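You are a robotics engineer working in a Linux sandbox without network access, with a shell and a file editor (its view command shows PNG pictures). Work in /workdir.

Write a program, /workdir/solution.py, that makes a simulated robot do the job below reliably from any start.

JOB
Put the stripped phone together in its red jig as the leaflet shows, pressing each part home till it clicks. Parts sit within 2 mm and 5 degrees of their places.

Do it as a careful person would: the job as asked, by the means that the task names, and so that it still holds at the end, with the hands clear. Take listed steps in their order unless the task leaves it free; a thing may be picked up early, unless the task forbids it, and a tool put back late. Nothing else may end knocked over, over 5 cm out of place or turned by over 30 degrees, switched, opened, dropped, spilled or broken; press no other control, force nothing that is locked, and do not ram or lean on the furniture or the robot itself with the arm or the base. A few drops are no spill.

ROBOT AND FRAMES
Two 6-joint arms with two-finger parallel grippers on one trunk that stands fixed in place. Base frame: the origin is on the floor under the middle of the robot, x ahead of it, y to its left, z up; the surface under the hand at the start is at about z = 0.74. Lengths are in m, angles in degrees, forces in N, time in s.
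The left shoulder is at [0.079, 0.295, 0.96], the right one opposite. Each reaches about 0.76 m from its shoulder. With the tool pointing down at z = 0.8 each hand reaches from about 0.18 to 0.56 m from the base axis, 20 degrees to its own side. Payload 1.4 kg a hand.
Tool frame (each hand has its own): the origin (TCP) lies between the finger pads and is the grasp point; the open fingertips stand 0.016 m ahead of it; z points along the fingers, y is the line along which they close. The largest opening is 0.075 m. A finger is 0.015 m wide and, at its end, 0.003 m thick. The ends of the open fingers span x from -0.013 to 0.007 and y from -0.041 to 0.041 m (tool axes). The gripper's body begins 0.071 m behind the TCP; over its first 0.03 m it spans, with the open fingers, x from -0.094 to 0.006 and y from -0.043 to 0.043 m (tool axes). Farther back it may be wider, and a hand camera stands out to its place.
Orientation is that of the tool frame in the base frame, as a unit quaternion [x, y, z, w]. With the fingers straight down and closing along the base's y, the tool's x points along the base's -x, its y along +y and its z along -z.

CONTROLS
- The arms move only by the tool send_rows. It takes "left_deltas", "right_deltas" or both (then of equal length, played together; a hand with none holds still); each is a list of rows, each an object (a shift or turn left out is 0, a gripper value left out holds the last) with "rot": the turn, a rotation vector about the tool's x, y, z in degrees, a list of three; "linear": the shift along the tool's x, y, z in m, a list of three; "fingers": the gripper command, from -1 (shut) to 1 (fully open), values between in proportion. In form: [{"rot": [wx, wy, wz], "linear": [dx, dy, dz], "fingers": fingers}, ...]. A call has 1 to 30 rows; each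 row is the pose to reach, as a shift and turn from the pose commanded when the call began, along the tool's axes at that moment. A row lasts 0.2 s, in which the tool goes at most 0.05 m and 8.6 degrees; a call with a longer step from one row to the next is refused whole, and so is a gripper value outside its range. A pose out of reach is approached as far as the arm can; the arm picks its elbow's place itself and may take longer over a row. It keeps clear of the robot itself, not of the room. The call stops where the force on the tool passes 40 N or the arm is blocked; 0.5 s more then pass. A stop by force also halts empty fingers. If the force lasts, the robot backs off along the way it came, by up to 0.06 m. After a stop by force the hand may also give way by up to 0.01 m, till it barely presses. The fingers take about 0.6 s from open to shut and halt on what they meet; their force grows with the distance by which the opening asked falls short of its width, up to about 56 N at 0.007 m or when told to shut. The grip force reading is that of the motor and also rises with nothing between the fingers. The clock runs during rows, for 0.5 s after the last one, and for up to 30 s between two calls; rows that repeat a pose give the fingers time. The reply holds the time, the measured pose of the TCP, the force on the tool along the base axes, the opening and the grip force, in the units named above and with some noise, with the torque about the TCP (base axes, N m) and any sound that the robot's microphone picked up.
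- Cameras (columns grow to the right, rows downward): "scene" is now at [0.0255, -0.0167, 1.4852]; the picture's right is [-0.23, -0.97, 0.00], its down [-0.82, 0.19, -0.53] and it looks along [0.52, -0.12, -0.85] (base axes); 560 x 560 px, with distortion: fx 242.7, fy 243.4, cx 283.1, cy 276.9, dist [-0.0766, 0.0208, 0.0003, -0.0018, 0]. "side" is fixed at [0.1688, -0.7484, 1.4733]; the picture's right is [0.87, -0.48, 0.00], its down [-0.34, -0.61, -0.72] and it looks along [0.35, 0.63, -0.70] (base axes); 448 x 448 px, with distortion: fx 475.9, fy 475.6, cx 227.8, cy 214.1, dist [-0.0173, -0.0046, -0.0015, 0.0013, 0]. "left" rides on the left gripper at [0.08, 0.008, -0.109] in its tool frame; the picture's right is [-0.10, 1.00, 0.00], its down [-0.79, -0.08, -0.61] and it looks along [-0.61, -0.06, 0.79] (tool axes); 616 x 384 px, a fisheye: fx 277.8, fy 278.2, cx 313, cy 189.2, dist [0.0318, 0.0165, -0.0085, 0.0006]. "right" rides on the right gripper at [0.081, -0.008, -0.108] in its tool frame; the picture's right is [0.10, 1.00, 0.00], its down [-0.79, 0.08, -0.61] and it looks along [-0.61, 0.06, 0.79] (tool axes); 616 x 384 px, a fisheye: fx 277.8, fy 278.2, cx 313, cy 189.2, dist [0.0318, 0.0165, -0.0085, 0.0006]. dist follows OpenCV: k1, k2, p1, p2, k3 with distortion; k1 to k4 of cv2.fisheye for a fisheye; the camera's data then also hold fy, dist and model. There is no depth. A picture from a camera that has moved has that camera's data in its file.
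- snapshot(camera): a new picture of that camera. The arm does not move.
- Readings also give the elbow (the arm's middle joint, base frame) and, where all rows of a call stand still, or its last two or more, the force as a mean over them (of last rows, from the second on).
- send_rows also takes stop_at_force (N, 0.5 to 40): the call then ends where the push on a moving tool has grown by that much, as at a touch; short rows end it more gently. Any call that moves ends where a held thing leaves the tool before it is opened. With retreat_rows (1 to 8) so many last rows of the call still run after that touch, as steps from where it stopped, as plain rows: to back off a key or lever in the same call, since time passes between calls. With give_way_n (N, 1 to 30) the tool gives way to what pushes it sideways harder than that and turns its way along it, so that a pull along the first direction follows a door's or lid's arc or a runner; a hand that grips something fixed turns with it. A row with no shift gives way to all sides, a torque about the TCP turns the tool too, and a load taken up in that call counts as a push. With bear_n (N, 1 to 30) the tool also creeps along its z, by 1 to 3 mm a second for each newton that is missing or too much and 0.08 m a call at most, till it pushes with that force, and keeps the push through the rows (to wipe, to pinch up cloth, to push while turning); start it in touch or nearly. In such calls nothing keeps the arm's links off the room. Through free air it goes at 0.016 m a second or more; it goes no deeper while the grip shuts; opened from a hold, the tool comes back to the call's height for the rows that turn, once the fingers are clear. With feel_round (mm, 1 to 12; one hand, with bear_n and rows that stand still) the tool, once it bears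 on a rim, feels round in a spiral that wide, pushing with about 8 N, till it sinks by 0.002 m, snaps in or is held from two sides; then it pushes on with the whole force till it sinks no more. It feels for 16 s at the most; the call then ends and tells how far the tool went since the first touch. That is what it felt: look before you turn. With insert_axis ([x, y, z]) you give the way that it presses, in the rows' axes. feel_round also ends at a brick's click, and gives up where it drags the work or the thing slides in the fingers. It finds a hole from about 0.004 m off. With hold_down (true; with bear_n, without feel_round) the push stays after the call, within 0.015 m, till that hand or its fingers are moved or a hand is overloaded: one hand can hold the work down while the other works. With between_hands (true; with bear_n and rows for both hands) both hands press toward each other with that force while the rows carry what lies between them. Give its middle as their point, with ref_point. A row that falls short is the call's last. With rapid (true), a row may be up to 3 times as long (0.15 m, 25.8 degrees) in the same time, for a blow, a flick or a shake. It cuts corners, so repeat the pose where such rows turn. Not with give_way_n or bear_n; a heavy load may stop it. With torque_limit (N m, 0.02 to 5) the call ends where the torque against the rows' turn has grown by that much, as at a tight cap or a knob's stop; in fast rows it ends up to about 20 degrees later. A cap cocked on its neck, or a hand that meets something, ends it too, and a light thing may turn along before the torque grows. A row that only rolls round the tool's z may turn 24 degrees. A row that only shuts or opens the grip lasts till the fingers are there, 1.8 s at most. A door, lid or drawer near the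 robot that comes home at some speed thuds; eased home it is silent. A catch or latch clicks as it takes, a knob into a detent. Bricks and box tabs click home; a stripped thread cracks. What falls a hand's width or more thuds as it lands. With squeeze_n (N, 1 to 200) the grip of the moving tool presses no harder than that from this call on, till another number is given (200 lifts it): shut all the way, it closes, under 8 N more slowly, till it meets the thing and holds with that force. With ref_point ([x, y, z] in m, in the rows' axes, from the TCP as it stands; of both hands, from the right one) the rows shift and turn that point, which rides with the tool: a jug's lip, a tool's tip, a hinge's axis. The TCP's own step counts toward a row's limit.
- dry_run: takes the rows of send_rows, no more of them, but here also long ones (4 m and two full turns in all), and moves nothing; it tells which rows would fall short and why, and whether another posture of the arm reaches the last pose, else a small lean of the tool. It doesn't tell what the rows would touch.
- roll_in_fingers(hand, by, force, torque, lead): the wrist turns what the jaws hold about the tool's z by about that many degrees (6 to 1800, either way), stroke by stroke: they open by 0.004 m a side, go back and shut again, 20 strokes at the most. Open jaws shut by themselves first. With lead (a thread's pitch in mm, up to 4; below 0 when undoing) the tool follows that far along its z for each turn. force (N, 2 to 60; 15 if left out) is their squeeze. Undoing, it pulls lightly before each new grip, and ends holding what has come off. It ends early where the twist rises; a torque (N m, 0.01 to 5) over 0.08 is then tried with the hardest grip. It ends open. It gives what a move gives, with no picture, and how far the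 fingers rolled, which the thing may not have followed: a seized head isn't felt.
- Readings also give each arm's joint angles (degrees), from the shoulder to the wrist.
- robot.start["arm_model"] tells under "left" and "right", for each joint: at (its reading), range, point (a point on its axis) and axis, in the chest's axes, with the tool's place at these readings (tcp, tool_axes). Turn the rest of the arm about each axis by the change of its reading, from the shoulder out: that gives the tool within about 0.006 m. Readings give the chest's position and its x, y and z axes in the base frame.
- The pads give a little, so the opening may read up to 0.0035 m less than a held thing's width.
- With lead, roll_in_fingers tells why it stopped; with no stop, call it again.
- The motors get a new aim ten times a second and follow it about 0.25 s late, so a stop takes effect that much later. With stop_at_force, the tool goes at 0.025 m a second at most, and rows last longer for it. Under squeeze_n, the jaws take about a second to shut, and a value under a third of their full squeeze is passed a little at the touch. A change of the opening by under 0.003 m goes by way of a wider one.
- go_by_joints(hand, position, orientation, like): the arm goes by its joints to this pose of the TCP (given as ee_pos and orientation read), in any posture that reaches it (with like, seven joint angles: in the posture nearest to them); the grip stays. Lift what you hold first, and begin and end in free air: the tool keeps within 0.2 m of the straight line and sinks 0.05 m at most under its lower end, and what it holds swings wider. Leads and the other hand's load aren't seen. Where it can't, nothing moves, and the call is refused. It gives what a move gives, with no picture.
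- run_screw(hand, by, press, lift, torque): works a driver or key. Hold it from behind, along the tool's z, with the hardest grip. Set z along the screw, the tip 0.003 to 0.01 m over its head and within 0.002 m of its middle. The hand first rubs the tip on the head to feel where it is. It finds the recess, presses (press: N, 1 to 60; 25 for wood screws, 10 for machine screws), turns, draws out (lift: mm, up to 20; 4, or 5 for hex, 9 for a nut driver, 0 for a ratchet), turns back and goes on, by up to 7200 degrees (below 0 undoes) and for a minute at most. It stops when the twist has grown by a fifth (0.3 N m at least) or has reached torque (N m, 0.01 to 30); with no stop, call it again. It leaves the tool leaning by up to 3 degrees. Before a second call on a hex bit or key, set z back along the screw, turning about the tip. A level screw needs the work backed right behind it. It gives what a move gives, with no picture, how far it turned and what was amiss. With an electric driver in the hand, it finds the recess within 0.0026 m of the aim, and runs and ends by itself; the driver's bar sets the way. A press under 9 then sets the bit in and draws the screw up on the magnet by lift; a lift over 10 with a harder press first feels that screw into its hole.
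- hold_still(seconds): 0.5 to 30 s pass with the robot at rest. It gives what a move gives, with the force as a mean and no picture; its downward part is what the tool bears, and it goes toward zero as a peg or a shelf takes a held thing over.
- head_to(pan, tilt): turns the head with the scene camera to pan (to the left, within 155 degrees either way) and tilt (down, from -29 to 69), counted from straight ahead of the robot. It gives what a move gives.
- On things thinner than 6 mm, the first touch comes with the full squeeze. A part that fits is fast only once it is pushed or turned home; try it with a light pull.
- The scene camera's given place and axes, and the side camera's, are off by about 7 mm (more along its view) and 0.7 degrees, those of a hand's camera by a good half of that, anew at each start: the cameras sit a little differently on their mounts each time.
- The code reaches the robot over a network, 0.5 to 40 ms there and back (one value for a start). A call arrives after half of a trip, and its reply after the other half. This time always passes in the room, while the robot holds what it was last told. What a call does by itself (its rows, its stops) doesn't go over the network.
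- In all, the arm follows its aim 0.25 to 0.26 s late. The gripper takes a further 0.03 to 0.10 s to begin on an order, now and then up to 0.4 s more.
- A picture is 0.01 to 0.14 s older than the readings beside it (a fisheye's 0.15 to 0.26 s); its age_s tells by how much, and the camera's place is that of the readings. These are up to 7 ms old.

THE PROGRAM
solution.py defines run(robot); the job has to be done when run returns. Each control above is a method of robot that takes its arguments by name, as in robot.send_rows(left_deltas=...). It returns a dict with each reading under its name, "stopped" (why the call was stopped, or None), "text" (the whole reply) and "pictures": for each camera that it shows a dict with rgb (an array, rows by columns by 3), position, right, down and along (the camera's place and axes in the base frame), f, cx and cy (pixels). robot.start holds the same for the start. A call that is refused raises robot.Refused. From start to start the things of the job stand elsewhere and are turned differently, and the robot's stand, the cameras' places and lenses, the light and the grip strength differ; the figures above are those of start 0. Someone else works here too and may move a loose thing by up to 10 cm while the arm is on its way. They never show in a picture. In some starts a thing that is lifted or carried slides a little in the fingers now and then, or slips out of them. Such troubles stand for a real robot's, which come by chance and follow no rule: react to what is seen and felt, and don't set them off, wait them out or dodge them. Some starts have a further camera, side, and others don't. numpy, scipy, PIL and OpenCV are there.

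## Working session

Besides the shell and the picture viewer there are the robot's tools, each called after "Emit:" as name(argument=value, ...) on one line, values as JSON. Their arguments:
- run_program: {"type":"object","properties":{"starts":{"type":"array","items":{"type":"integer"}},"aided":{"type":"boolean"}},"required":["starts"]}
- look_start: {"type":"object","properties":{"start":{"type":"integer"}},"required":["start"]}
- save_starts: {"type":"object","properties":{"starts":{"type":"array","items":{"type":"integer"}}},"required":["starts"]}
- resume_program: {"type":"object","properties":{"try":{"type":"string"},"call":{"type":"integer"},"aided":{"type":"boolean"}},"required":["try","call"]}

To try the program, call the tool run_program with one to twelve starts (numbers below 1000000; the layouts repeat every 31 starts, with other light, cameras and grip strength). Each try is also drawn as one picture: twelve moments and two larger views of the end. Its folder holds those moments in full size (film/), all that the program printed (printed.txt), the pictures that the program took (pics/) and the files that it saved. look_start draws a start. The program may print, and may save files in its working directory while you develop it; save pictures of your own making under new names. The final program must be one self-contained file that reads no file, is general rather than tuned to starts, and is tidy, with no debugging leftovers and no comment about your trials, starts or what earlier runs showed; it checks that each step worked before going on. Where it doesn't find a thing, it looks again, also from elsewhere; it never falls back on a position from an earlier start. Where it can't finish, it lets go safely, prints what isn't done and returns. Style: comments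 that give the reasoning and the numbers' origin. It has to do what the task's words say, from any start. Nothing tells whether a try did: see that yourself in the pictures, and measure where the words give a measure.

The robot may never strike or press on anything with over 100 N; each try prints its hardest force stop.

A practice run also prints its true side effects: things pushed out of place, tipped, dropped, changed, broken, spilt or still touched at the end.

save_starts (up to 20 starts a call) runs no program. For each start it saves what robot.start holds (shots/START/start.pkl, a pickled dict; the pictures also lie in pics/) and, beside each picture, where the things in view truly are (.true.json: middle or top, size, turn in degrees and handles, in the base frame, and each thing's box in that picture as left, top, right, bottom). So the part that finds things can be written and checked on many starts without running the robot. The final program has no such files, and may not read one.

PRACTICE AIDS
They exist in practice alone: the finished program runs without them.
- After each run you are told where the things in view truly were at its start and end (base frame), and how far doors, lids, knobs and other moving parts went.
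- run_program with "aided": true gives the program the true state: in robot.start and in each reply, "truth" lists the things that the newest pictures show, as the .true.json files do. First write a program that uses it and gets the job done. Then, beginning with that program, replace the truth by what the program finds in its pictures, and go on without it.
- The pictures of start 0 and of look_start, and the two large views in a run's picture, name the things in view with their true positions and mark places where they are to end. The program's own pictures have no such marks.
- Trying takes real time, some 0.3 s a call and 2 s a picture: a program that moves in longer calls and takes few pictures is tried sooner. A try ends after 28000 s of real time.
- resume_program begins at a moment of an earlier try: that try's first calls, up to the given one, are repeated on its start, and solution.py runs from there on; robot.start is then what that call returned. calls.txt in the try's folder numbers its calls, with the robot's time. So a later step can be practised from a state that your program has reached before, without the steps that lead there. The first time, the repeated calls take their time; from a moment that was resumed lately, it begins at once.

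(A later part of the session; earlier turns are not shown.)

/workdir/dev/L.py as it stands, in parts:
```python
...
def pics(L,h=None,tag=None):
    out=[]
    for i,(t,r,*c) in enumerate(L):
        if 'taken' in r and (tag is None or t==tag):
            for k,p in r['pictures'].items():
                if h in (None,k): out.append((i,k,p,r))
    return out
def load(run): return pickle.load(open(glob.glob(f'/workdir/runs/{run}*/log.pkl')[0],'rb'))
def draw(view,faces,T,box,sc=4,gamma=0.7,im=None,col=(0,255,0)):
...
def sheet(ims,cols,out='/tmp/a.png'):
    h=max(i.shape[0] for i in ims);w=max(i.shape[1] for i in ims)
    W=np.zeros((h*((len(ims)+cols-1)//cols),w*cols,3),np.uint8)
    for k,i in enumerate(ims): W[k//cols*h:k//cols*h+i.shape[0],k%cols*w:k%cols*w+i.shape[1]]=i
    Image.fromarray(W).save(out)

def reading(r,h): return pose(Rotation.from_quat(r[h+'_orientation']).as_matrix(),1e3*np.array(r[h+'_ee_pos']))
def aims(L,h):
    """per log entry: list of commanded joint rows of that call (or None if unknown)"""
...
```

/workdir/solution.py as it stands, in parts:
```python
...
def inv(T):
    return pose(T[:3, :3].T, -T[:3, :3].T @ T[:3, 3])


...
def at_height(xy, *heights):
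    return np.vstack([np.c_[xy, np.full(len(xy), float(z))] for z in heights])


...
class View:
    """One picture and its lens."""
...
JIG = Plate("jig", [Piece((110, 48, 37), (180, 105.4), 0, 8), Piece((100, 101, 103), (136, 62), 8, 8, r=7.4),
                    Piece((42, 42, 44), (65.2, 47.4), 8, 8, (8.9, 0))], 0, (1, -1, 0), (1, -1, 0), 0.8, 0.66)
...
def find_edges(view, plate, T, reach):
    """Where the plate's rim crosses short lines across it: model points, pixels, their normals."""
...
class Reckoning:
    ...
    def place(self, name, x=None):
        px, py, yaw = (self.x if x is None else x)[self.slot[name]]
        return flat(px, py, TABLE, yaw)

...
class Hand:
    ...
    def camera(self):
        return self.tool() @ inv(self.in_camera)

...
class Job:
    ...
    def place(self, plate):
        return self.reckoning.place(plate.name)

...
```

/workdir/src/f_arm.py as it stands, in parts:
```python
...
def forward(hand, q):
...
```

```bash
cd /workdir; cat dev/wrap.py dev/e6.py dev/L.py dev/show.py
```

```text
import pickle, time
LOG=[]
class Proxy:
    def __init__(s,r):
        s._r=r; s.start=r.start; s.Refused=r.Refused; s.tag='start'; s.last=r.start; s.truth={}; s.n=0; s.t0=time.time(); s.real={}
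        LOG.append(('start',dict(r.start),None)); s._truth(r.start)
    def _truth(s,r):
        for t in r.get('truth') or []: s.truth[t['name']]=t
    def __getattr__(s,name):
        f=getattr(s._r,name)
        def g(**kw):
            t=time.time(); r=f(**kw); s.n+=1; s._truth(r)
            a=s.real.setdefault(name,[0,0.]); a[0]+=1; a[1]+=time.time()-t
            ex=[l for l in r['text'].split('\n') if not l.startswith(('left_','right_','chest','head','clock','left joints allow','right joints allow'))]
            if name!='snapshot':
                s.last=r
                if ex: print('   [%d %s]'%(s.n,name),ex)
            LOG.append((s.tag,{**s.last,**r},(name,kw)))
            return r
        return g
def run(robot):
    p=Proxy(robot); np.set_printoptions(precision=2,suppress=True,linewidth=200)
    try: main(p)
    finally:
        print('real time',round(time.time()-p.t0),{k:(v[0],round(v[1])) for k,v in p.real.items()},'clock',p.last['clock'])
        pickle.dump(LOG,open('log.pkl','wb'))
def true_pose(robot,name,z=None):
    t=robot.truth[name]; return flat(t['centre'][0]*1e3,t['centre'][1]*1e3,t['foot_top_z'][0]*1e3 if z is None else z,t['yaw'])
def note(*a): print('  ',*a)
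NAMES={MACRO:'macro camera',CAMERA:'main camera',BOARD:'green main board',SHIELD:'copper shield',SPEAKER:'black loudspeaker',CHARGER:'blue charging board',MOTOR:'vibration motor',BATTERY:'white phone battery',FLEX:'orange flex strip',COVER:'black board cover',FRAME:'silver inner frame',PANEL:'grey back panel',BEZEL:'twin lens bezel'}
def tr(robot,part):
    t=robot.truth.get(NAMES[part]); c=robot.truth.get('bare chassis')
    if t and c: print('      TRUTH',(inv(true_pose(robot,'bare chassis',740))@true_pose(robot,NAMES[part]))[:2,3]-part.seat[:2,3],'yaw',t['yaw'],'tilt',t['tilt'],np.array(t['foot_top_z'])*1e3-740)
def main(robot):
    job=Job(robot); K=job.reckoning; L,R=job.left,job.right
    job.survey()
    for part in ORDER:
        print('=====',part.name,robot.n); robot.tag=part.name
        S=job.place(JIG)@part.seat
        if part in LARGE_PARTS:
            P=job.place(LARGE)@part.slot; g=job.choose(R,part,part.across,[S,P]); print(g)
            held=job.pick(R,g,P,{BATTERY:1,FLEX:0,FRAME:2.5,PANEL:-1.2}[part])
        else:
            g=job.choose(R,part,'y' if part is COVER else part.across,[S])
            P=job.relay(part,job.place(SMALL)@part.slot,g)
            held=job.pick(R,g,P,0)
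        job.seat(part,held,g.width)
        g.along=0
        ok=job.press(part,g)
        if not ok and part in (FLEX,FRAME):
            for at in {FLEX:[(39,0),(-39,0)],FRAME:[(55,0),(0,30),(0,-30),(-67,0)]}[part]: job.press(part,g,at)
        print('SNAP',ok)
        job.wait(R)
import glob,pickle,sys,time
from PIL import Image
exec(''.join(open(f).read() for f in sorted(glob.glob('/workdir/src/*.py'))))
np.set_printoptions(precision=2,suppress=True,linewidth=200)
def pics(L,h=None,tag=None):
    out=[]
    for i,(t,r,*c) in enumerate(L):
        if 'taken' in r and (tag is None or t==tag):
            for k,p in r['pictures'].items():
                if h in (None,k): out.append((i,k,p,r))
    return out
def load(run): return pickle.load(open(glob.glob(f'/workdir/runs/{run}*/log.pkl')[0],'rb'))
def draw(view,faces,T,box,sc=4,gamma=0.7,im=None,col=(0,255,0)):
    x0,y0,x1,y1=box
    if im is None:
        im=(255*(view.rgb[y0:y1,x0:x1].clip(0,255)/255.)**gamma).astype(np.uint8)
        im=cv2.resize(im,None,fx=sc,fy=sc,interpolation=cv2.INTER_CUBIC)
    for f in faces:
        uv=(view.project(along_edges(silhouette(carry(T,f)),8))-(x0,y0)+.5)*sc-.5
        cv2.polylines(im,[np.round(uv*16).astype(np.int32)],True,col,1,cv2.LINE_AA,4)
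    return im
def sheet(ims,cols,out='/tmp/a.png'):
    h=max(i.shape[0] for i in ims);w=max(i.shape[1] for i in ims)
    W=np.zeros((h*((len(ims)+cols-1)//cols),w*cols,3),np.uint8)
    for k,i in enumerate(ims): W[k//cols*h:k//cols*h+i.shape[0],k%cols*w:k%cols*w+i.shape[1]]=i
    Image.fromarray(W).save(out)

def reading(r,h): return pose(Rotation.from_quat(r[h+'_orientation']).as_matrix(),1e3*np.array(r[h+'_ee_pos']))
def aims(L,h):
    """per log entry: list of commanded joint rows of that call (or None if unknown)"""
    A=None; out=[]
    for t,r,c in L:
        rows=[]
        if c and c[0]=='go_by_joints' and c[1]['hand']==h: A=pose(Rotation.from_quat(c[1]['orientation']).as_matrix(),1e3*np.array(c[1]['position'])); rows=[A]
        elif c and c[0]=='send_rows' and h+'_deltas' in c[1] and A is not None:
            rows=[A@step(np.r_[1e3*np.array(x['linear']),x['rot']]) for x in c[1][h+'_deltas']]; A=rows[-1]
            if 'bear_n' in c[1] or r['stopped']: A=None
        out.append((None if A is None else inverse(h,A),[inverse(h,a) for a in rows]))
    return out
def jac(h,q):
    T=forward(h,q)
    def f(x):
        U=forward(h,x); return np.r_[(U[:3,3]-T[:3,3])/1e3,Rotation.from_matrix(U[:3,:3]@T[:3,:3].T).as_rotvec()]
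    return slopes(f,q)/DEG
exec(open('/workdir/dev/L.py').read())
# show.py run first last [cols] : crops round the fingertips
L=load(sys.argv[1]); a,b=int(sys.argv[2]),int(sys.argv[3]); cols=int(sys.argv[4]) if len(sys.argv)>4 else 3
box=eval(sys.argv[5]) if len(sys.argv)>5 else (243,110,383,210)
ims=[]
for i,h,p,r in pics(L):
    if a<=i<=b and h in('left','right'):
        x0,y0,x1,y1=box; sc=max(1,int(1700/cols/(x1-x0)))
        im=cv2.resize((255*(p['rgb'][y0:y1,x0:x1]/255.)**.75).astype(np.uint8),None,fx=sc,fy=sc,interpolation=cv2.INTER_CUBIC)
        cv2.putText(im,'%d %s'%(i,h),(5,18),0,.6,(255,255,0),2); ims.append(im)
import os
if os.path.exists('/tmp/a.png'): os.remove('/tmp/a.png')
sheet(ims,cols)
```

```bash
cd /workdir; ls runs/016_start7 runs/016_start7/film; cat runs/016_start7/printed.txt | cut -c1-200 | sed -n 1,400p | awk '/=====/{p++} p>=8' | head -220
```

```text
runs/016_start7:
calls.txt
film
film.png
log.pkl
pics
printed.txt
solution.py

runs/016_start7/film:
00_0s.png
01_42s.png
02_92s.png
03_122s.png
04_154s.png
05_198s.png
06_284s.png
07_357s.png
08_450s.png
09_556s.png
10_767s.png
11_869s.png
===== battery 240
Grip(0, -8, 0)
   look right ['large rest'] innov [0.17 6.71 1.94]
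   locate battery 0.84 [ 1.33 -1.26 -0.01] [0.04 0.02 0.05]
   pick miss [ 1.58 -1.44  1.82  0.47  0.22 -0.01] [ 0.4 -0.4 -0.1]
   pick miss [-0.48  0.74  0.6  -0.08 -0.2  -0.05] [ 0.8 -0.9 -0.3]
   closed 47.4 16.6 [-0.66  0.45  0.73 -0.01  0.06 -0.04]
   look right ['jig', 'large rest'] innov [ 1.29 -0.1  -0.01]
   in hand [ 1.19  0.16 -0.17 -0.39 -0.7   0.  ] [0.05 0.03 0.12 0.29 0.14 0.06] 47.4
   seat miss [-0.21  0.37  3.56 -0.    0.14  0.08] [ 0.7 -0.6  1.4]
   look right ['jig', 'large rest'] innov [ 0.08 -0.5   0.04]
   in hand [ 0.03  0.05 -0.06 -0.1  -0.07 -0.03] [0.04 0.03 0.11 0.29 0.13 0.06] 47.4
   seen miss [ 0.28  0.48  3.6  -0.05  0.1   0.08]
      TRUTH [2.1 0. ] yaw -90.0 tilt 1 [15. 21.]
   opened [ 0.38  0.34  3.62 -0.15 -0.15 -0.07]
   look right ['jig'] innov [-0.03 -0.95  0.34]
   locate battery 0.86 [ 1.98  0.39 -0.04] [0.03 0.02 0.05]
      TRUTH [2.1 0. ] yaw -90.0 tilt 0 [12. 16.]
   [254 send_rows] ['heard: snap']
   touch [ 0.08  0.19 -0.76  0.   -0.2   0.2 ] [0.3 0.1 3.3]
   press 6 [ 0.   -0.15  0.91  0.08 -0.61  0.19] [0.9 0.  6.3]
   press 10 [-0.51 -0.88  2.3   0.25 -0.77  0.2 ] [ 3.   0.1 11.5]
   press 14 [-0.62 -1.81  4.16  0.41 -1.11  0.27] [ 0.9 -0.1 17. ]
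   press 18 [-1.39 -2.25  5.28  0.74 -1.26  0.29] [ 0.2 -0.3 19.3]
   [260 send_rows] ['heard: pop']
   look right ['jig', 'large rest'] innov [0.03 0.47 0.09]
   locate battery 0.87 [-1.49 -0.68 -0.52] [0.03 0.03 0.06]
      TRUTH [ 0.1 -1. ] yaw -90.0 tilt 0 [12. 16.]
SNAP False
===== flex strip 262
Grip(0, -8, 0)
   look right ['large rest'] innov [0.7  4.74 0.86]
   locate flex strip 0.61 [ 1.12 -0.28  0.14] [0.1  0.03 0.08]
   pick miss [-0.34  0.13  0.55 -0.01  0.23  0.01] [-0.8 -0.2  0.2]
   closed 7.3 34.3 [-0.29 -0.07  0.34  0.07  0.15  0.02]
   look right ['jig', 'large rest'] innov [ 0.95 -0.05 -0.01]
   in hand [ 0.87  0.19  0.   -0.21 -0.58 -0.01] [0.12 0.12 0.2  0.97 0.78 0.22] 7.3
   seat miss [-0.35  2.13  3.45  0.16  0.03  0.01] [ 0.3 -0.5  1.5]
   seat miss [ 0.13  0.58  3.74  0.23  0.11 -0.17] [1.7 0.5 2.6]
   seat miss [-0.09 -0.01  3.71  0.    0.19  0.1 ] [ 0.6 -0.1  1.9]
   look right ['jig', 'large rest'] innov [ 0.19 -0.16  0.1 ]
   in hand [-0.05  0.    0.01  0.04 -0.15 -0.01] [0.14 0.13 0.2  0.99 0.81 0.28] 7.3
   seen miss [ 0.09  0.18  3.81 -0.05  0.27  0.08]
      TRUTH [ 2.  -0.8] yaw -90.0 tilt 1 [18. 22.]
   opened [ 0.33  1.67  4.23  0.18  0.35 -0.19]
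   look right ['jig', 'large rest'] innov [0.38 0.4  0.16]
   locate flex strip 0.63 [-0.39  0.11 -0.04] [0.08 0.03 0.08]
      TRUTH [ 2.  -0.8] yaw -90.0 tilt 0 [14. 17.]
   [277 send_rows] ['heard: snap, snap']
   touch [ 1.28  0.78 -0.53 -0.09 -0.01 -0.21] [0.1 0.4 1.2]
   press 6 [ 0.46  0.25  0.82  0.07 -0.34 -0.05] [-0.8  0.   6.2]
   press 10 [-0.09 -0.69  2.31  0.23 -0.67 -0.05] [ 1.  -0.7 11.3]
   press 14 [-0.6  -1.33  3.58  0.48 -0.92  0.04] [ 1.5 -0.7 14.7]
   press 18 [-1.23 -2.37  5.69  0.56 -1.16  0.03] [ 2.   0.2 19.3]
   look right ['jig', 'large rest'] innov [-0.55 -0.2  -0.24]
   locate flex strip 0.64 [-3.04  0.16  0.05] [0.06 0.02 0.06]
      TRUTH [0.  0.2] yaw -90.0 tilt 0 [13. 15.]
   look right ['jig', 'large rest'] innov [ 0.04 -1.34 -0.01]
   locate flex strip 0.56 [-0.97  0.12 -0.18] [0.05 0.02 0.06]
      TRUTH [0.  0.2] yaw -90.0 tilt 0 [13. 15.]
   touch [-1.14 -0.36  0.51  0.04 -0.24  0.1 ] [ 1.6 -1.3  4.3]
   press 6 [-2.08 -0.9   2.08  0.04 -0.58  0.17] [-0.9 -1.3  6.8]
   press 10 [-2.4  -1.44  3.38  0.29 -0.98  0.17] [-0.2 -0.6 11.5]
   press 14 [-2.96 -2.18  4.45  0.53 -1.23  0.34] [-1.   0.1 15.4]
   press 18 [-3.51 -2.51  5.43  0.7  -1.39  0.26] [ 0.7 -0.2 19.8]
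   look right ['jig', 'large rest'] innov [0.04 0.01 0.14]
   locate flex strip 0.56 [-0.9   0.1  -0.22] [0.03 0.02 0.05]
      TRUTH [0.  0.2] yaw -90.0 tilt 0 [13. 15.]
   look right ['jig'] innov [ 0.3  -3.24 -0.46]
   locate flex strip 0.59 [ 1.35  0.07 -0.31] [0.15 0.03 0.09]
      TRUTH [0.  0.2] yaw -90.0 tilt 0 [13. 15.]
   touch [-0.34  0.95  0.17  0.2  -0.1  -0.04] [ 2.1 -0.6  5.8]
   press 6 [-0.98  0.02  1.63  0.36 -0.42  0.04] [-0.5 -0.5  8.6]
   press 10 [-1.73 -0.83  3.26  0.54 -0.75 -0.05] [ 0.6 -0.4 12. ]
   press 14 [-2.45 -1.77  4.69  0.79 -0.98 -0.04] [-0.3 -0.9 16.2]
   press 18 [-2.76 -2.11  6.1   0.96 -1.31 -0.04] [ 1.1  0.7 19.2]
   look right ['jig'] innov [-0.14 -0.2   0.09]
   locate flex strip 0.63 [ 1.47  0.13 -0.23] [0.12 0.03 0.07]
      TRUTH [0.  0.2] yaw -90.0 tilt 0 [13. 15.]
SNAP False
===== board cover 307
   Grip(90, 16, 0) Grip(180, 4, 0)
   look left ['small rest'] innov [ 0.03  1.53 -0.24]
   locate board cover 0.78 [ 0.87  1.16 -0.12] [0.02 0.07 0.06]
   pick miss [ 1.17  0.54  0.68  0.05  0.02 -0.08] [ 0.5 -0.6  1.3]
   closed 36.1 17.3 [3.64 0.17 3.06 0.08 0.24 0.03]
   look right ['small rest'] innov [ 1.53 -3.04 -0.44]
   locate board cover 0.81 [-3.33  4.25 -0.05] [0.05 0.02 0.09]
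   pick miss [ 0.11  1.43 -0.29  0.02 -0.08 -0.24] [0.4 0.7 5.2]
   closed 54.9 16.9 [ 0.19  0.8  -0.37  0.38 -0.2  -0.15]
   look right ['jig'] innov [-0.28  0.97  0.15]
   in hand [0.93 0.02 0.22 0.18 0.37 0.18] [0.12 0.04 0.15 0.32 0.26 0.26] 54.9
   seat miss [-0.04 -0.59  2.89 -0.03  0.09 -0.09] [-1.8 -0.6  0.7]
   [324 send_rows] ['heard: snap']
   seat miss [-0.97  0.27  1.18  0.14 -0.07  0.23] [2.9 1.3 1.1]
   seat miss [-2.46 -0.7   2.62 -0.09  0.34  0.22] [3.2 1.3 3.4]
   seat miss [-1.85 -0.03  2.84 -0.18  0.26  0.39] [2.9 1.5 4.5]
   seat miss [-2.02 -0.07  2.58 -0.02  0.43  0.54] [-0.1  0.2  2.6]
   seat miss [-0.17  0.41  1.64  0.05  0.18  0.06] [1.6 0.5 0.3]
   look right ['jig'] innov [-0.38 -0.12 -0.79]
   in hand [-0.2  -0.02 -0.21  0.34  0.81 -0.45] [0.11 0.04 0.15 0.24 0.21 0.16] 54.9
   seen miss [-0.03  0.01  0.85 -0.03  0.1   0.11]
      TRUTH [-0.8  0. ] yaw -90.0 tilt 0 [10. 17.]
   opened [ 0.97 -0.37  2.26 -0.03 -0.23 -0.21]
   look right ['jig'] innov [-0.05 -0.06  0.17]
   locate board cover 0.77 [-0.48  0.48 -0.23] [0.06 0.03 0.12]
      TRUTH [-0.8  0. ] yaw -90.0 tilt 0 [10. 17.]
   touch [ 0.4  -0.13  0.3   0.07  0.43  0.21] [-3.2 -1.6  2.3]
   press 6 [0.93 0.05 1.91 0.25 0.76 0.36] [-4.3 -1.4  6.5]
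   press 10 [ 0.64 -0.17  3.07  0.5   1.18  0.41] [ 1.3  0.5 11.7]
   press 14 [0.36 0.3  4.3  0.59 1.59 0.48] [-0.7  0.6 14.4]
   press 18 [0.   0.56 5.82 0.67 2.17 0.37] [ 0.   1.4 18.7]
   look right ['jig'] innov [-0.12  0.52 -0.06]
   locate board cover 0.78 [-0.26 -0.29  0.04] [0.06 0.03 0.12]
      TRUTH [-0.8  0. ] yaw -90.0 tilt 0 [10. 17.]
SNAP False
===== inner frame 342
Grip(180, -4, 10)
   look right ['large rest'] innov [0.89 6.02 0.51]
   locate inner frame 0.8 [ 1.03  0.64 -0.08] [0.03 0.01 0.02]
   pick miss [-0.75  0.67  0.43 -0.18  0.17  0.23] [-0.8 -1.1  1.3]
   closed 61.3 17.4 [-0.82  0.47  0.04 -0.09  0.09  0.24]
   look right ['jig'] innov [ 0.84 -0.45 -0.62]
   in hand [ 0.11  0.11  0.96 -0.27  0.44  0.74] [0.01 0.01 0.02 0.09 0.03 0.01] 61.3
   seat miss [ 0.33  2.46  5.82  0.45  0.21 -0.11] [ 2.6 -0.2  3.5]
   seat miss [-0.35 -0.29  2.08 -0.2   0.06  0.03] [-1.2 -0.4  1.7]
   look right ['jig'] innov [-0.23 -0.36  0.09]
   in hand [-0.02  0.01 -0.    0.08  0.06 -0.02] [0.01 0.01 0.03 0.09 0.03 0.01] 61.3
   seen miss [ 0.03 -0.52  2.19 -0.23 -0.1   0.07]
      TRUTH [-1.  0.] yaw -90.0 tilt 0 [12. 19.]
   opened [ 0.42 -0.72  2.1  -0.23 -0.09  0.07]
   look right ['jig'] innov [0.56 0.02 0.69]
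   locate inner frame 0.8 [ 0.99 -0.48  0.06] [0.02 0.01 0.01]
      TRUTH [-1.  0.] yaw -90.0 tilt 0 [12. 18.]
   touch [-1.11  0.52  0.3  -0.11  0.15  0.17] [2.4 1.3 3.8]
   press 6 [-2.07  1.71  1.89 -0.1   0.32  0.48] [-3.  -2.9  6.7]
   press 10 [-2.67  1.62  3.46  0.14  0.41  0.57] [ 3.3  3.  13.3]
   press 14 [-3.22  2.01  4.58  0.23  0.66  0.65] [ 0.6 -1.3 14.4]
   press 18 [-3.5   2.22  5.87  0.22  0.67  0.81] [ 0.8 -0.1 19. ]
   look right ['jig'] innov [-1.17  8.43 -0.15]
   locate inner frame 0.69 [-7.5  -0.65 -0.54] [0.03 0.03 0.05]
      TRUTH [0. 0.] yaw -89.0 tilt 1 [21. 31.]
   look right ['jig', 'large rest'] innov [-0.41 -3.01 -0.83]
   locate inner frame 0.35 [-1.01  2.11 -0.43] [0.12 0.11 0.15]
      TRUTH [59. -1.] yaw -89.0 tilt 1 [21. 31.]
   touch [-0.18  1.01  1.86 -0.13  0.17  0.12] [-2.1 -1.   2.5]
   press 6 [-0.64  0.94  3.16 -0.05  0.09  0.21] [-1.8 -0.4  6.7]
   press 10 [-1.1   1.15  4.42 -0.05  0.1   0.37] [-0.6  0.7 11.7]
   press 14 [-1.66  1.07  5.59 -0.05  0.1   0.37] [ 1.6 -0.1 15.7]
   press 18 [-1.91  1.56  6.85  0.11  0.27  0.36] [ 0.5 -0.2 18.1]
   look right ['jig', 'large rest'] innov [-0.01 -0.15  0.18]
   locate inner frame 0.41 [-0.45  1.98 -0.27] [0.1  0.05 0.07]
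      TRUTH [58.  2.] yaw -91.0 tilt 5 [ 5. 23.]
   [376 send_rows] ['heard: pop']
   look right ['large rest'] innov [3.44 4.76 0.37]
   locate inner frame 0.33 [-4.24 -1.46 -1.69] [0.19 0.19 0.27]
      TRUTH [  95. -153.] yaw -68.0 tilt 0 [0. 6.]
   [380 send_rows] ['stops so far: 1, the hardest at 50 N', 'stopped in row 25 (right hand): the force on the tool passed its limit at 50 N (the readings are from after the stop); the commanded pose i
```

View /workdir/start0/pics/000_scene.png

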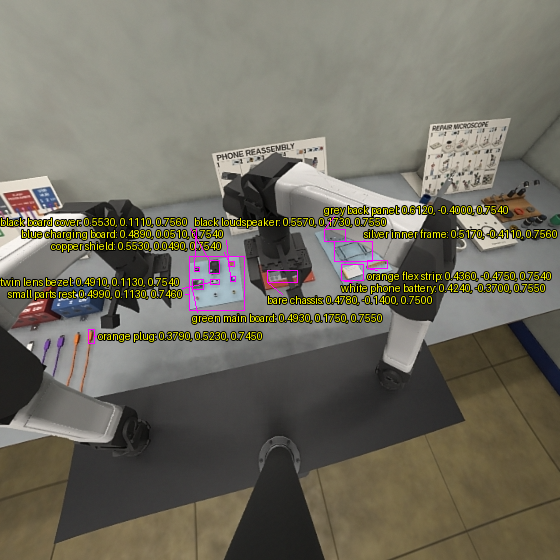

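```bash
cd /workdir; grep -n "heard\|=====\|SNAP" runs/016_start11/printed.txt | cut -c1-150; sed -n '/===== battery/,/===== board cover/p' runs/016_start11/printed.txt | cut -c1-200; cat > /tmp/x.py <<'E'
exec(open('/workdir/dev/L.py').read())
for run,rng in (('016_start7',range(252,262)),('016_start11',range(240,249))):
    L=load(run); A=aims(L,'right')
    for i in rng:
        t,r,c=L[i]
        if c[0]=='send_rows':
            T=reading(r,'right')
            print(i,r['clock'],T[:3,3],r['right_grip_width'],r['right_force'],[l for l in r['text'].split('\n') if 'heard' in l])
            print('    aims',[np.round(forward('right',q)[:3,3],1).tolist() for q in A[i][1]][:8], c[1]['right_deltas'][0].get('fingers'))
E
python3 /tmp/x.py
```

```text
10:===== macro camera 17
39:SNAP False
40:===== main camera 46
69:SNAP False
70:===== main board 76
103:SNAP False
104:===== copper shield 108
134:SNAP False
135:===== loudspeaker 139
165:SNAP False
166:===== charging board 169
198:SNAP False
199:===== vibration motor 200
229:SNAP False
230:===== battery 229
251:   [246 send_rows] ['heard: snap']
253:   [247 send_rows] ['heard: pop']
257:SNAP True
258:===== flex strip 250
277:   [266 send_rows] ['heard: snap']
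279:   [267 send_rows] ['heard: pop']
283:SNAP True
284:===== board cover 270
321:SNAP False
322:===== inner frame 308
405:SNAP False
406:===== back panel 388
437:SNAP False
438:===== lens bezel 416
469:SNAP False
===== battery 229
Grip(180, 0, 0)
   look right ['large rest'] innov [3.44 2.92 3.67]
   locate battery 0.88 [ 0.29  0.16 -0.13] [0.05 0.02 0.06]
   pick miss [ 0.31  0.48  0.49 -0.2  -0.06 -0.09] [0.7 0.3 0.9]
   closed 46.800000000000004 15.3 [ 0.42  0.78  0.49 -0.2  -0.06 -0.09]
   look right ['jig'] innov [-0.62  0.12 -0.34]
   in hand [ 0.32  0.08 -0.61  0.35  0.86  0.11] [0.04 0.03 0.06 0.19 0.08 0.06] 46.800000000000004
   seat miss [-1.62 -0.68  2.36 -0.05  0.1   0.1 ] [1.1 0.4 0.7]
   seat miss [ 0.43 -1.48  1.98 -0.28 -0.15 -0.07] [-0.7 -0.8  0.1]
   seat miss [-1.   -0.09  1.47 -0.05  0.27  0.1 ] [1.5 0.6 1. ]
   seat miss [ 0.31 -0.17  1.69 -0.29  0.18  0.09] [1.2 0.1 0.1]
   look right ['jig'] innov [ 0.99 -0.05  0.  ]
   in hand [-0.12 -0.03 -0.22 -0.21  0.08  0.11] [0.04 0.03 0.07 0.2  0.08 0.07] 46.800000000000004
   seen miss [ 0.33  0.81  1.69 -0.1   0.16  0.14]
      TRUTH [3.1 0. ] yaw -90.0 tilt 1 [12. 17.]
   opened [ 0.93  0.6   1.59 -0.1   0.16  0.14]
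   look right ['jig'] innov [-0.43 -0.13 -0.65]
   locate battery 0.85 [ 0.61 -0.51  0.17] [0.03 0.02 0.04]
      TRUTH [ 3.1 -1. ] yaw -90.0 tilt 0 [12. 16.]
   touch [ 0.02 -0.48  0.35  0.22 -0.11  0.13] [1.  0.8 3.4]
   [246 send_rows] ['heard: snap']
   press 6 [-1.05 -0.19  1.16  0.3  -0.03  0.13] [ 0.  -0.8  6.8]
   [247 send_rows] ['heard: pop']
   look right ['jig'] innov [ 0.13  0.22 -0.  ]
   locate battery 0.85 [-0.03 -1.75 -0.56] [0.04 0.02 0.05]
      TRUTH [ 2.1 -2. ] yaw -91.0 tilt 0 [12. 16.]
SNAP True
===== flex strip 250
Grip(180, -4, 0)
   look right ['large rest'] innov [1.58 2.03 1.83]
   locate flex strip 0.71 [ 0.61  0.07 -0.28] [0.06 0.03 0.07]
   pick miss [ 0.4   0.88  0.45 -0.01 -0.14  0.01] [ 0.  -0.9  1. ]
   closed 6.7 27.6 [ 0.99  0.74  0.29 -0.01 -0.15  0.1 ]
   look right ['jig'] innov [ 0.15 -0.32 -0.82]
   in hand [ 0.49  0.31 -0.09  0.08  0.92 -0.11] [0.11 0.09 0.19 0.99 0.34 0.19] 6.7
   seat miss [ 0.15  0.85  3.82  0.14 -0.09  0.02] [1.7 1.  0.2]
   seat miss [ 0.38 -0.27  2.95  0.14  0.06 -0.14] [-0.2 -1.4  1.2]
   look right ['jig'] innov [ 0.35 -0.26  0.18]
   in hand [-0.09 -0.   -0.14  0.14 -0.11 -0.05] [0.1  0.08 0.19 0.98 0.3  0.17] 6.7
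   seen miss [ 0.63  0.06  3.13  0.22 -0.02 -0.14]
      TRUTH [ 3.  -0.8] yaw -90.0 tilt 1 [17. 21.]
   opened [ 1.68  0.71  3.59  0.39 -0.18 -0.21]
   look right ['jig'] innov [-0.37  0.36 -0.35]
   locate flex strip 0.67 [0.68 0.03 0.03] [0.07 0.02 0.07]
      TRUTH [ 3.  -0.8] yaw -90.0 tilt 0 [14. 17.]
   touch [-1.1   0.06 -0.43  0.06 -0.07 -0.01] [-0.8  0.6  2.4]
   [266 send_rows] ['heard: snap']
   press 6 [-1.99  0.76  0.87 -0.03 -0.15  0.07] [-0.7 -0.7  6.5]
   [267 send_rows] ['heard: pop']
   look right ['jig'] innov [-0.04 -0.13  0.08]
   locate flex strip 0.59 [ 0.62 -0.26  0.11] [0.08 0.02 0.07]
      TRUTH [ 3.  -0.8] yaw -90.0 tilt 0 [14. 17.]
SNAP True
===== board cover 270
253 594.0 [ 529.3 -152.1  789.1] 0.0277 [2.4, -0.5, -0.1] []
    aims [[529.7, -151.8, 789.2], [529.7, -151.8, 789.2], [529.7, -151.8, 789.2], [529.7, -151.8, 789.2], [529.7, -151.8, 789.2], [529.7, -151.8, 789.2]] -1.0
254 596.9 [ 530.8 -150.6  777.1] 0.0 [0.3, 0.1, 3.3] ['heard: snap']
    aims [[542.6, -150.3, 814.3], [542.6, -150.3, 814.3], [533.5, -150.9, 790.8], [532.4, -150.7, 786.4], [531.2, -150.6, 781.9], [529.9, -150.6, 777.4], [528.7, -150.5, 773.0], [527.3, -150.4, 768.5]] None
255 598.0 [ 530.5 -150.4  775.4] 0.0 [0.9, 0.0, 6.3] []
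    aims [[518.3, -155.9, 755.8], [514.5, -158.2, 750.5], [510.7, -160.4, 745.3]] None
256 599.2 [ 529.8 -150.7  773.9] 0.0 [3.0, 0.1, 11.5] []
    aims [[506.4, -162.4, 738.7], [502.4, -164.7, 733.7], [498.3, -167.0, 728.8]] None
257 600.3 [ 528.9 -150.5  772. ] 0.0 [0.9, -0.1, 17.0] []
    aims [[493.7, -169.5, 722.8], [489.5, -171.8, 718.1], [485.3, -174.2, 713.5]] None
258 601.4 [ 528.5 -151.1  770.7] 0.0 [0.2, -0.3, 19.3] []
    aims [[480.3, -176.2, 707.5], [476.0, -178.5, 703.2], [471.6, -180.9, 698.9]] None
259 602.5 [ 530.9 -148.6  778.2] 0.0 [0.1, -0.9, 3.0] []
    aims [[496.8, -169.6, 727.3], [516.0, -158.6, 752.1], [533.6, -148.0, 779.0]] None
260 605.7 [ 529.5 -150.5  787.1] 0.061 [-1.6, -1.0, 0.8] ['heard: pop']
    aims [[533.5, -148.0, 785.3], [533.3, -148.1, 791.7], [533.0, -148.2, 798.1], [537.6, -149.2, 812.2], [541.7, -150.5, 826.3], [541.7, -150.5, 826.3], [533.2, -150.9, 802.8], [532.1, -150.8, 798.3]] 0.6320000000000001
241 565.2 [ 481.7 -142.8  772.3] 0.0539 [-0.2, -0.2, 0.0] []
    aims [[481.9, -142.2, 772.4], [481.9, -142.2, 772.4]] 0.44533333333333336
242 568.4 [ 482.1 -142.6  787.1] 0.0539 [0.3, -0.7, 0.6] []
    aims [[483.0, -141.8, 780.6], [483.9, -141.5, 788.7], [484.7, -141.3, 796.9], [489.3, -139.6, 807.8], [493.6, -138.0, 818.7], [493.6, -138.0, 818.7], [484.8, -141.4, 798.5], [483.6, -141.7, 794.7]] None
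244 570.8 [ 481.7 -144.1  786.4] 0.0305 [-0.5, -0.8, -1.0] []
    aims [[482.1, -142.6, 787.1], [482.1, -142.6, 787.1], [482.1, -142.6, 787.1], [482.1, -142.6, 787.1], [482.1, -142.6, 787.1], [482.1, -142.6, 787.1]] -1.0
245 573.8 [ 482.  -141.9  774.2] 0.0 [1.0, 0.8, 3.4] []
    aims [[494.6, -137.5, 807.0], [494.6, -137.5, 807.0], [485.3, -141.1, 786.9], [484.1, -141.4, 783.1], [482.8, -141.8, 779.3], [481.4, -142.1, 775.6], [480.1, -142.5, 771.9], [478.7, -142.9, 768.2]] None
246 574.9 [ 481.7 -140.8  773.4] 0.0 [0.0, -0.8, 6.8] ['heard: snap']
    aims [[472.8, -143.2, 757.6], [470.2, -143.3, 753.6], [467.6, -143.4, 749.6]] None
247 576.0 [ 482.3 -142.5  775.5] 0.0 [-2.8, -1.2, 0.6] ['heard: pop']
    aims [[475.5, -141.0, 763.1], [480.5, -140.8, 771.3], [485.3, -140.8, 779.7]] None
248 579.2 [ 481.1 -142.7  786.4] 0.0609 [-0.8, -0.6, 1.2] []
    aims [[485.2, -140.9, 785.5], [485.1, -141.1, 791.4], [484.8, -141.3, 797.3], [489.5, -139.5, 808.2], [493.8, -137.9, 819.1], [493.8, -137.9, 819.1], [485.1, -141.3, 799.0], [483.9, -141.5, 795.2]] 0.6320000000000001
```

```bash
cd /workdir; ls pics | head; ls runs/003_start4/pics | head -30; ls /workdir/*.png /tmp/*.png 2>/dev/null
```

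```text
000_left.json
000_left.png
000_right.json
000_right.png
000_scene.json
000_scene.png
000_side.json
000_side.png
/tmp/a.png
/tmp/b.png
/tmp/c.png
/tmp/m.png
```

```bash
cd /workdir; python3 dev/show.py 016_start7 246 290 3 "(163,40,463,280)"; python3 - <<'E'
exec(open('/workdir/dev/L.py').read())
L=load('016_start7')
for i,h,p,r in pics(L):
    if 240<=i<=345:
        print(i,h,[(t['name'][:12],np.round(1e3*np.array(t['centre'])).tolist(),t['size'],t['foot_top_z']) for t in r['truth'] if t['name'] in('white phone battery','bare chassis','orange flex strip')])
E
```

```text
242 right [('white phone ', [370.0, -358.0, 755.0], [0.066, 0.048, 0.004], [0.753, 0.757]), ('orange flex ', [379.0, -464.0, 754.0], [0.083, 0.009, 0.002], [0.753, 0.755]), ('bare chassis', [528.0, -140.0, 750.0], [0.136, 0.062, 0.004], [0.748, 0.752])]
247 right [('white phone ', [529.0, -153.0, 761.0], [0.066, 0.048, 0.004], [0.758, 0.763]), ('orange flex ', [379.0, -464.0, 754.0], [0.083, 0.009, 0.002], [0.753, 0.755]), ('bare chassis', [528.0, -140.0, 750.0], [0.136, 0.062, 0.004], [0.748, 0.752])]
249 right [('white phone ', [528.0, -151.0, 758.0], [0.066, 0.048, 0.004], [0.755, 0.761]), ('orange flex ', [379.0, -464.0, 754.0], [0.083, 0.009, 0.002], [0.753, 0.755]), ('bare chassis', [528.0, -140.0, 750.0], [0.136, 0.062, 0.004], [0.748, 0.752])]
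252 right [('white phone ', [528.0, -151.0, 754.0], [0.066, 0.048, 0.004], [0.752, 0.756]), ('orange flex ', [379.0, -464.0, 754.0], [0.083, 0.009, 0.002], [0.753, 0.755]), ('bare chassis', [528.0, -140.0, 750.0], [0.136, 0.062, 0.004], [0.748, 0.752])]
261 right [('white phone ', [527.0, -149.0, 754.0], [0.066, 0.048, 0.004], [0.752, 0.756]), ('orange flex ', [379.0, -464.0, 754.0], [0.083, 0.009, 0.002], [0.753, 0.755]), ('bare chassis', [528.0, -140.0, 750.0], [0.136, 0.062, 0.004], [0.748, 0.752])]
264 right [('white phone ', [527.0, -149.0, 754.0], [0.066, 0.048, 0.004], [0.752, 0.756]), ('orange flex ', [379.0, -464.0, 754.0], [0.083, 0.009, 0.002], [0.753, 0.755])]
268 right [('white phone ', [527.0, -149.0, 754.0], [0.066, 0.048, 0.004], [0.752, 0.756]), ('orange flex ', [525.0, -153.0, 762.0], [0.083, 0.009, 0.002], [0.761, 0.764]), ('bare chassis', [528.0, -140.0, 750.0], [0.136, 0.062, 0.004], [0.748, 0.752])]
272 right [('white phone ', [527.0, -149.0, 754.0], [0.066, 0.048, 0.004], [0.751, 0.756]), ('orange flex ', [524.0, -151.0, 760.0], [0.083, 0.009, 0.002], [0.758, 0.762]), ('bare chassis', [528.0, -140.0, 750.0], [0.136, 0.062, 0.004], [0.748, 0.752])]
275 right [('white phone ', [527.0, -149.0, 754.0], [0.066, 0.048, 0.004], [0.752, 0.756]), ('orange flex ', [524.0, -151.0, 756.0], [0.083, 0.009, 0.002], [0.754, 0.757]), ('bare chassis', [528.0, -140.0, 750.0], [0.136, 0.062, 0.004], [0.748, 0.752])]
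284 right [('white phone ', [528.0, -149.0, 753.0], [0.066, 0.048, 0.004], [0.75, 0.755]), ('orange flex ', [525.0, -149.0, 754.0], [0.083, 0.009, 0.002], [0.753, 0.755]), ('bare chassis', [528.0, -140.0, 750.0], [0.136, 0.062, 0.004], [0.748, 0.752])]
286 right [('white phone ', [528.0, -149.0, 753.0], [0.066, 0.048, 0.004], [0.75, 0.755]), ('orange flex ', [525.0, -149.0, 754.0], [0.083, 0.009, 0.002], [0.753, 0.755]), ('bare chassis', [528.0, -140.0, 750.0], [0.136, 0.062, 0.004], [0.748, 0.752])]
295 right [('white phone ', [528.0, -149.0, 753.0], [0.066, 0.048, 0.004], [0.75, 0.755]), ('orange flex ', [525.0, -149.0, 754.0], [0.083, 0.009, 0.002], [0.753, 0.755]), ('bare chassis', [528.0, -140.0, 750.0], [0.136, 0.062, 0.004], [0.748, 0.752])]
297 right [('white phone ', [528.0, -149.0, 753.0], [0.066, 0.048, 0.004], [0.75, 0.755]), ('orange flex ', [525.0, -149.0, 754.0], [0.083, 0.009, 0.002], [0.753, 0.755]), ('bare chassis', [528.0, -140.0, 750.0], [0.136, 0.062, 0.004], [0.748, 0.752])]
306 right [('white phone ', [528.0, -149.0, 753.0], [0.066, 0.048, 0.004], [0.75, 0.755]), ('orange flex ', [525.0, -149.0, 754.0], [0.083, 0.009, 0.002], [0.753, 0.755]), ('bare chassis', [528.0, -140.0, 750.0], [0.136, 0.062, 0.004], [0.748, 0.752])]
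309 left [('white phone ', [528.0, -149.0, 753.0], [0.066, 0.048, 0.004], [0.75, 0.755]), ('orange flex ', [525.0, -149.0, 754.0], [0.083, 0.009, 0.002], [0.753, 0.755]), ('bare chassis', [528.0, -140.0, 750.0], [0.136, 0.062, 0.004], [0.748, 0.752])]
317 right [('white phone ', [528.0, -149.0, 753.0], [0.066, 0.048, 0.004], [0.75, 0.755]), ('orange flex ', [525.0, -149.0, 754.0], [0.083, 0.009, 0.002], [0.753, 0.755]), ('bare chassis', [528.0, -140.0, 750.0], [0.136, 0.062, 0.004], [0.748, 0.752])]
322 right [('white phone ', [528.0, -149.0, 753.0], [0.066, 0.048, 0.004], [0.75, 0.755]), ('orange flex ', [525.0, -149.0, 754.0], [0.083, 0.009, 0.002], [0.753, 0.755]), ('bare chassis', [528.0, -140.0, 750.0], [0.136, 0.062, 0.004], [0.748, 0.752])]
329 right [('white phone ', [528.0, -149.0, 753.0], [0.066, 0.048, 0.004], [0.751, 0.755]), ('orange flex ', [525.0, -149.0, 754.0], [0.083, 0.009, 0.002], [0.753, 0.756]), ('bare chassis', [528.0, -140.0, 750.0], [0.136, 0.062, 0.004], [0.748, 0.752])]
332 right [('white phone ', [528.0, -149.0, 753.0], [0.066, 0.048, 0.004], [0.75, 0.755]), ('orange flex ', [525.0, -149.0, 754.0], [0.083, 0.009, 0.002], [0.753, 0.755]), ('bare chassis', [528.0, -140.0, 750.0], [0.136, 0.062, 0.004], [0.748, 0.752])]
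341 right [('white phone ', [528.0, -149.0, 753.0], [0.066, 0.048, 0.004], [0.75, 0.755]), ('orange flex ', [525.0, -149.0, 754.0], [0.083, 0.009, 0.002], [0.753, 0.755]), ('bare chassis', [528.0, -140.0, 750.0], [0.136, 0.062, 0.004], [0.748, 0.752])]
345 right [('white phone ', [528.0, -149.0, 753.0], [0.066, 0.048, 0.004], [0.75, 0.755]), ('orange flex ', [525.0, -149.0, 754.0], [0.083, 0.009, 0.002], [0.753, 0.755]), ('bare chassis', [528.0, -140.0, 750.0], [0.136, 0.062, 0.004], [0.748, 0.752])]
```

View /tmp/a.png

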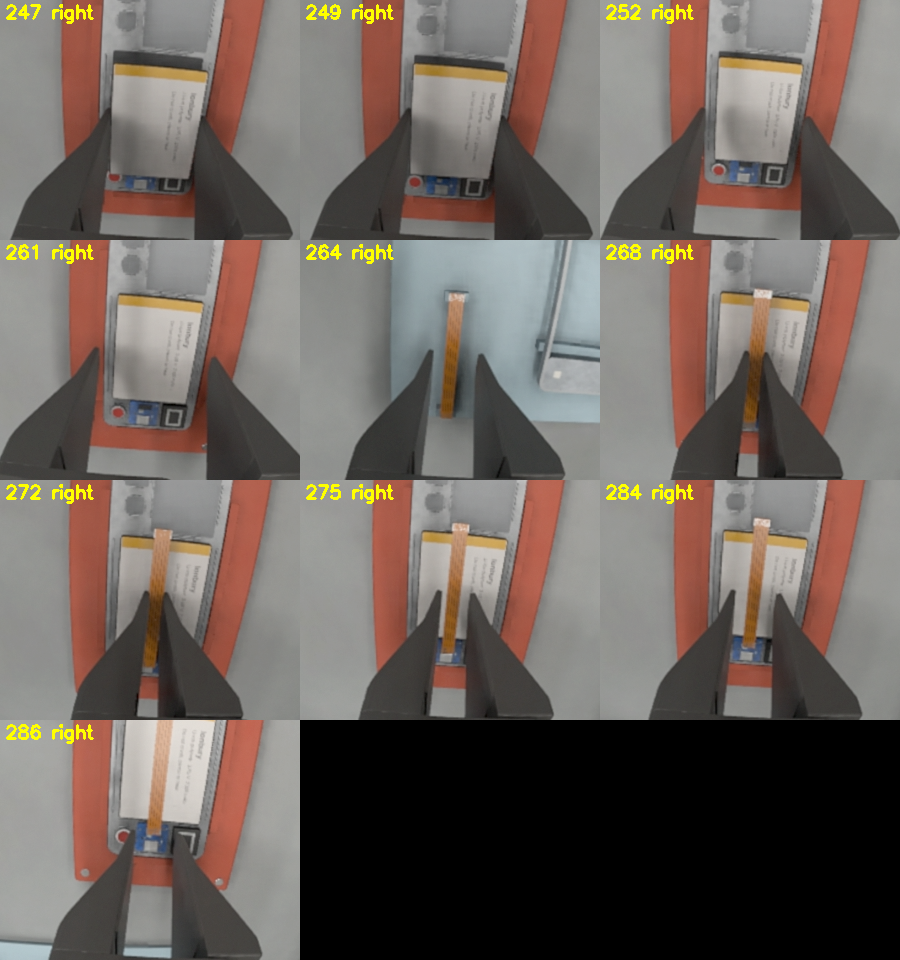

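```bash
cd /workdir; cat > dev/rp.py <<'E'
# replay a run's own solution.py against its log; hooks get (index, hand, view)
import glob,pickle,sys,io,contextlib
import numpy as np
class Done(Exception): pass
class Replay:
    class Refused(Exception): pass
    def __init__(s,L,stop=10**9): s.L=L; s.i=0; s.start=L[0][1]; s.stop=stop
    def __getattr__(s,name):
        def g(**kw):
            s.i+=1
            if s.i>=min(len(s.L),s.stop): raise Done()
            t,r,c=s.L[s.i]
            assert c[0]==name,(s.i,c[0],name)
            return r
        return g
def replay(run,stop=10**9,hook=None,quiet=True,src=None):
    d=glob.glob(f'/workdir/runs/{run}*')[0]
    L=pickle.load(open(d+'/log.pkl','rb'))
    G={}; exec(src or open(d+'/solution.py').read(),G)
    R=Replay(L,stop); P=G['Proxy'](R)
    if hook: hook(G,R)
    try:
        with contextlib.redirect_stdout(io.StringIO() if quiet else sys.stdout): G['main'](P)
    except Done: pass
    return G
E
cat > /tmp/x.py <<'E'
exec(open('/workdir/dev/L.py').read()); exec(open('/workdir/dev/rp.py').read())
out=[]
def hook(G,R):
    old=G['Job'].look
    def look(s,hand):
        v=old(s,hand); out.append((R.i,v.rgb,v.free,{k:getattr(v,k) for k in('focal','centre','dist','grey')},hand.camera(),s.place(G['JIG']),hand.in_camera,hand.opening)); return v
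    G['Job'].look=look
replay('016_start7',350,hook)
pickle.dump([o for o in out if o[0]>235],open('/tmp/o.pkl','wb'))
E
time python3 /tmp/x.py
cat > /tmp/y.py <<'E'
exec(open('/workdir/dev/L.py').read())
out=pickle.load(open('/tmp/o.pkl','rb')); L=load('016_start7'); ims=[]
for i,rgb,free,k,cam,J,ic,op in out:
    if i in (249,252,286,306):
        v=View(L[i][1]['pictures']['right']); v.free=free
        T=inv(cam)@J
        im=draw(v,[at_height(p.outline,z) for p,z in ((JIG.pieces[0],8),(JIG.pieces[0],0),(JIG.pieces[1],12),(JIG.pieces[2],10))],T,(163,0,463,300),3)
        P,uv,n,ins=find_edges(v,JIG,T,6)
        for a in uv: cv2.circle(im,tuple(np.round((a-(163,0)+.5)*3-.5).astype(int)),2,(0,0,255),-1)
        ims.append(im)
sheet(ims,2)
E
rm /tmp/a.png; python3 /tmp/y.py
```

```text
real	1m1.897s
user	1m0.159s
sys	0m1.079s
```

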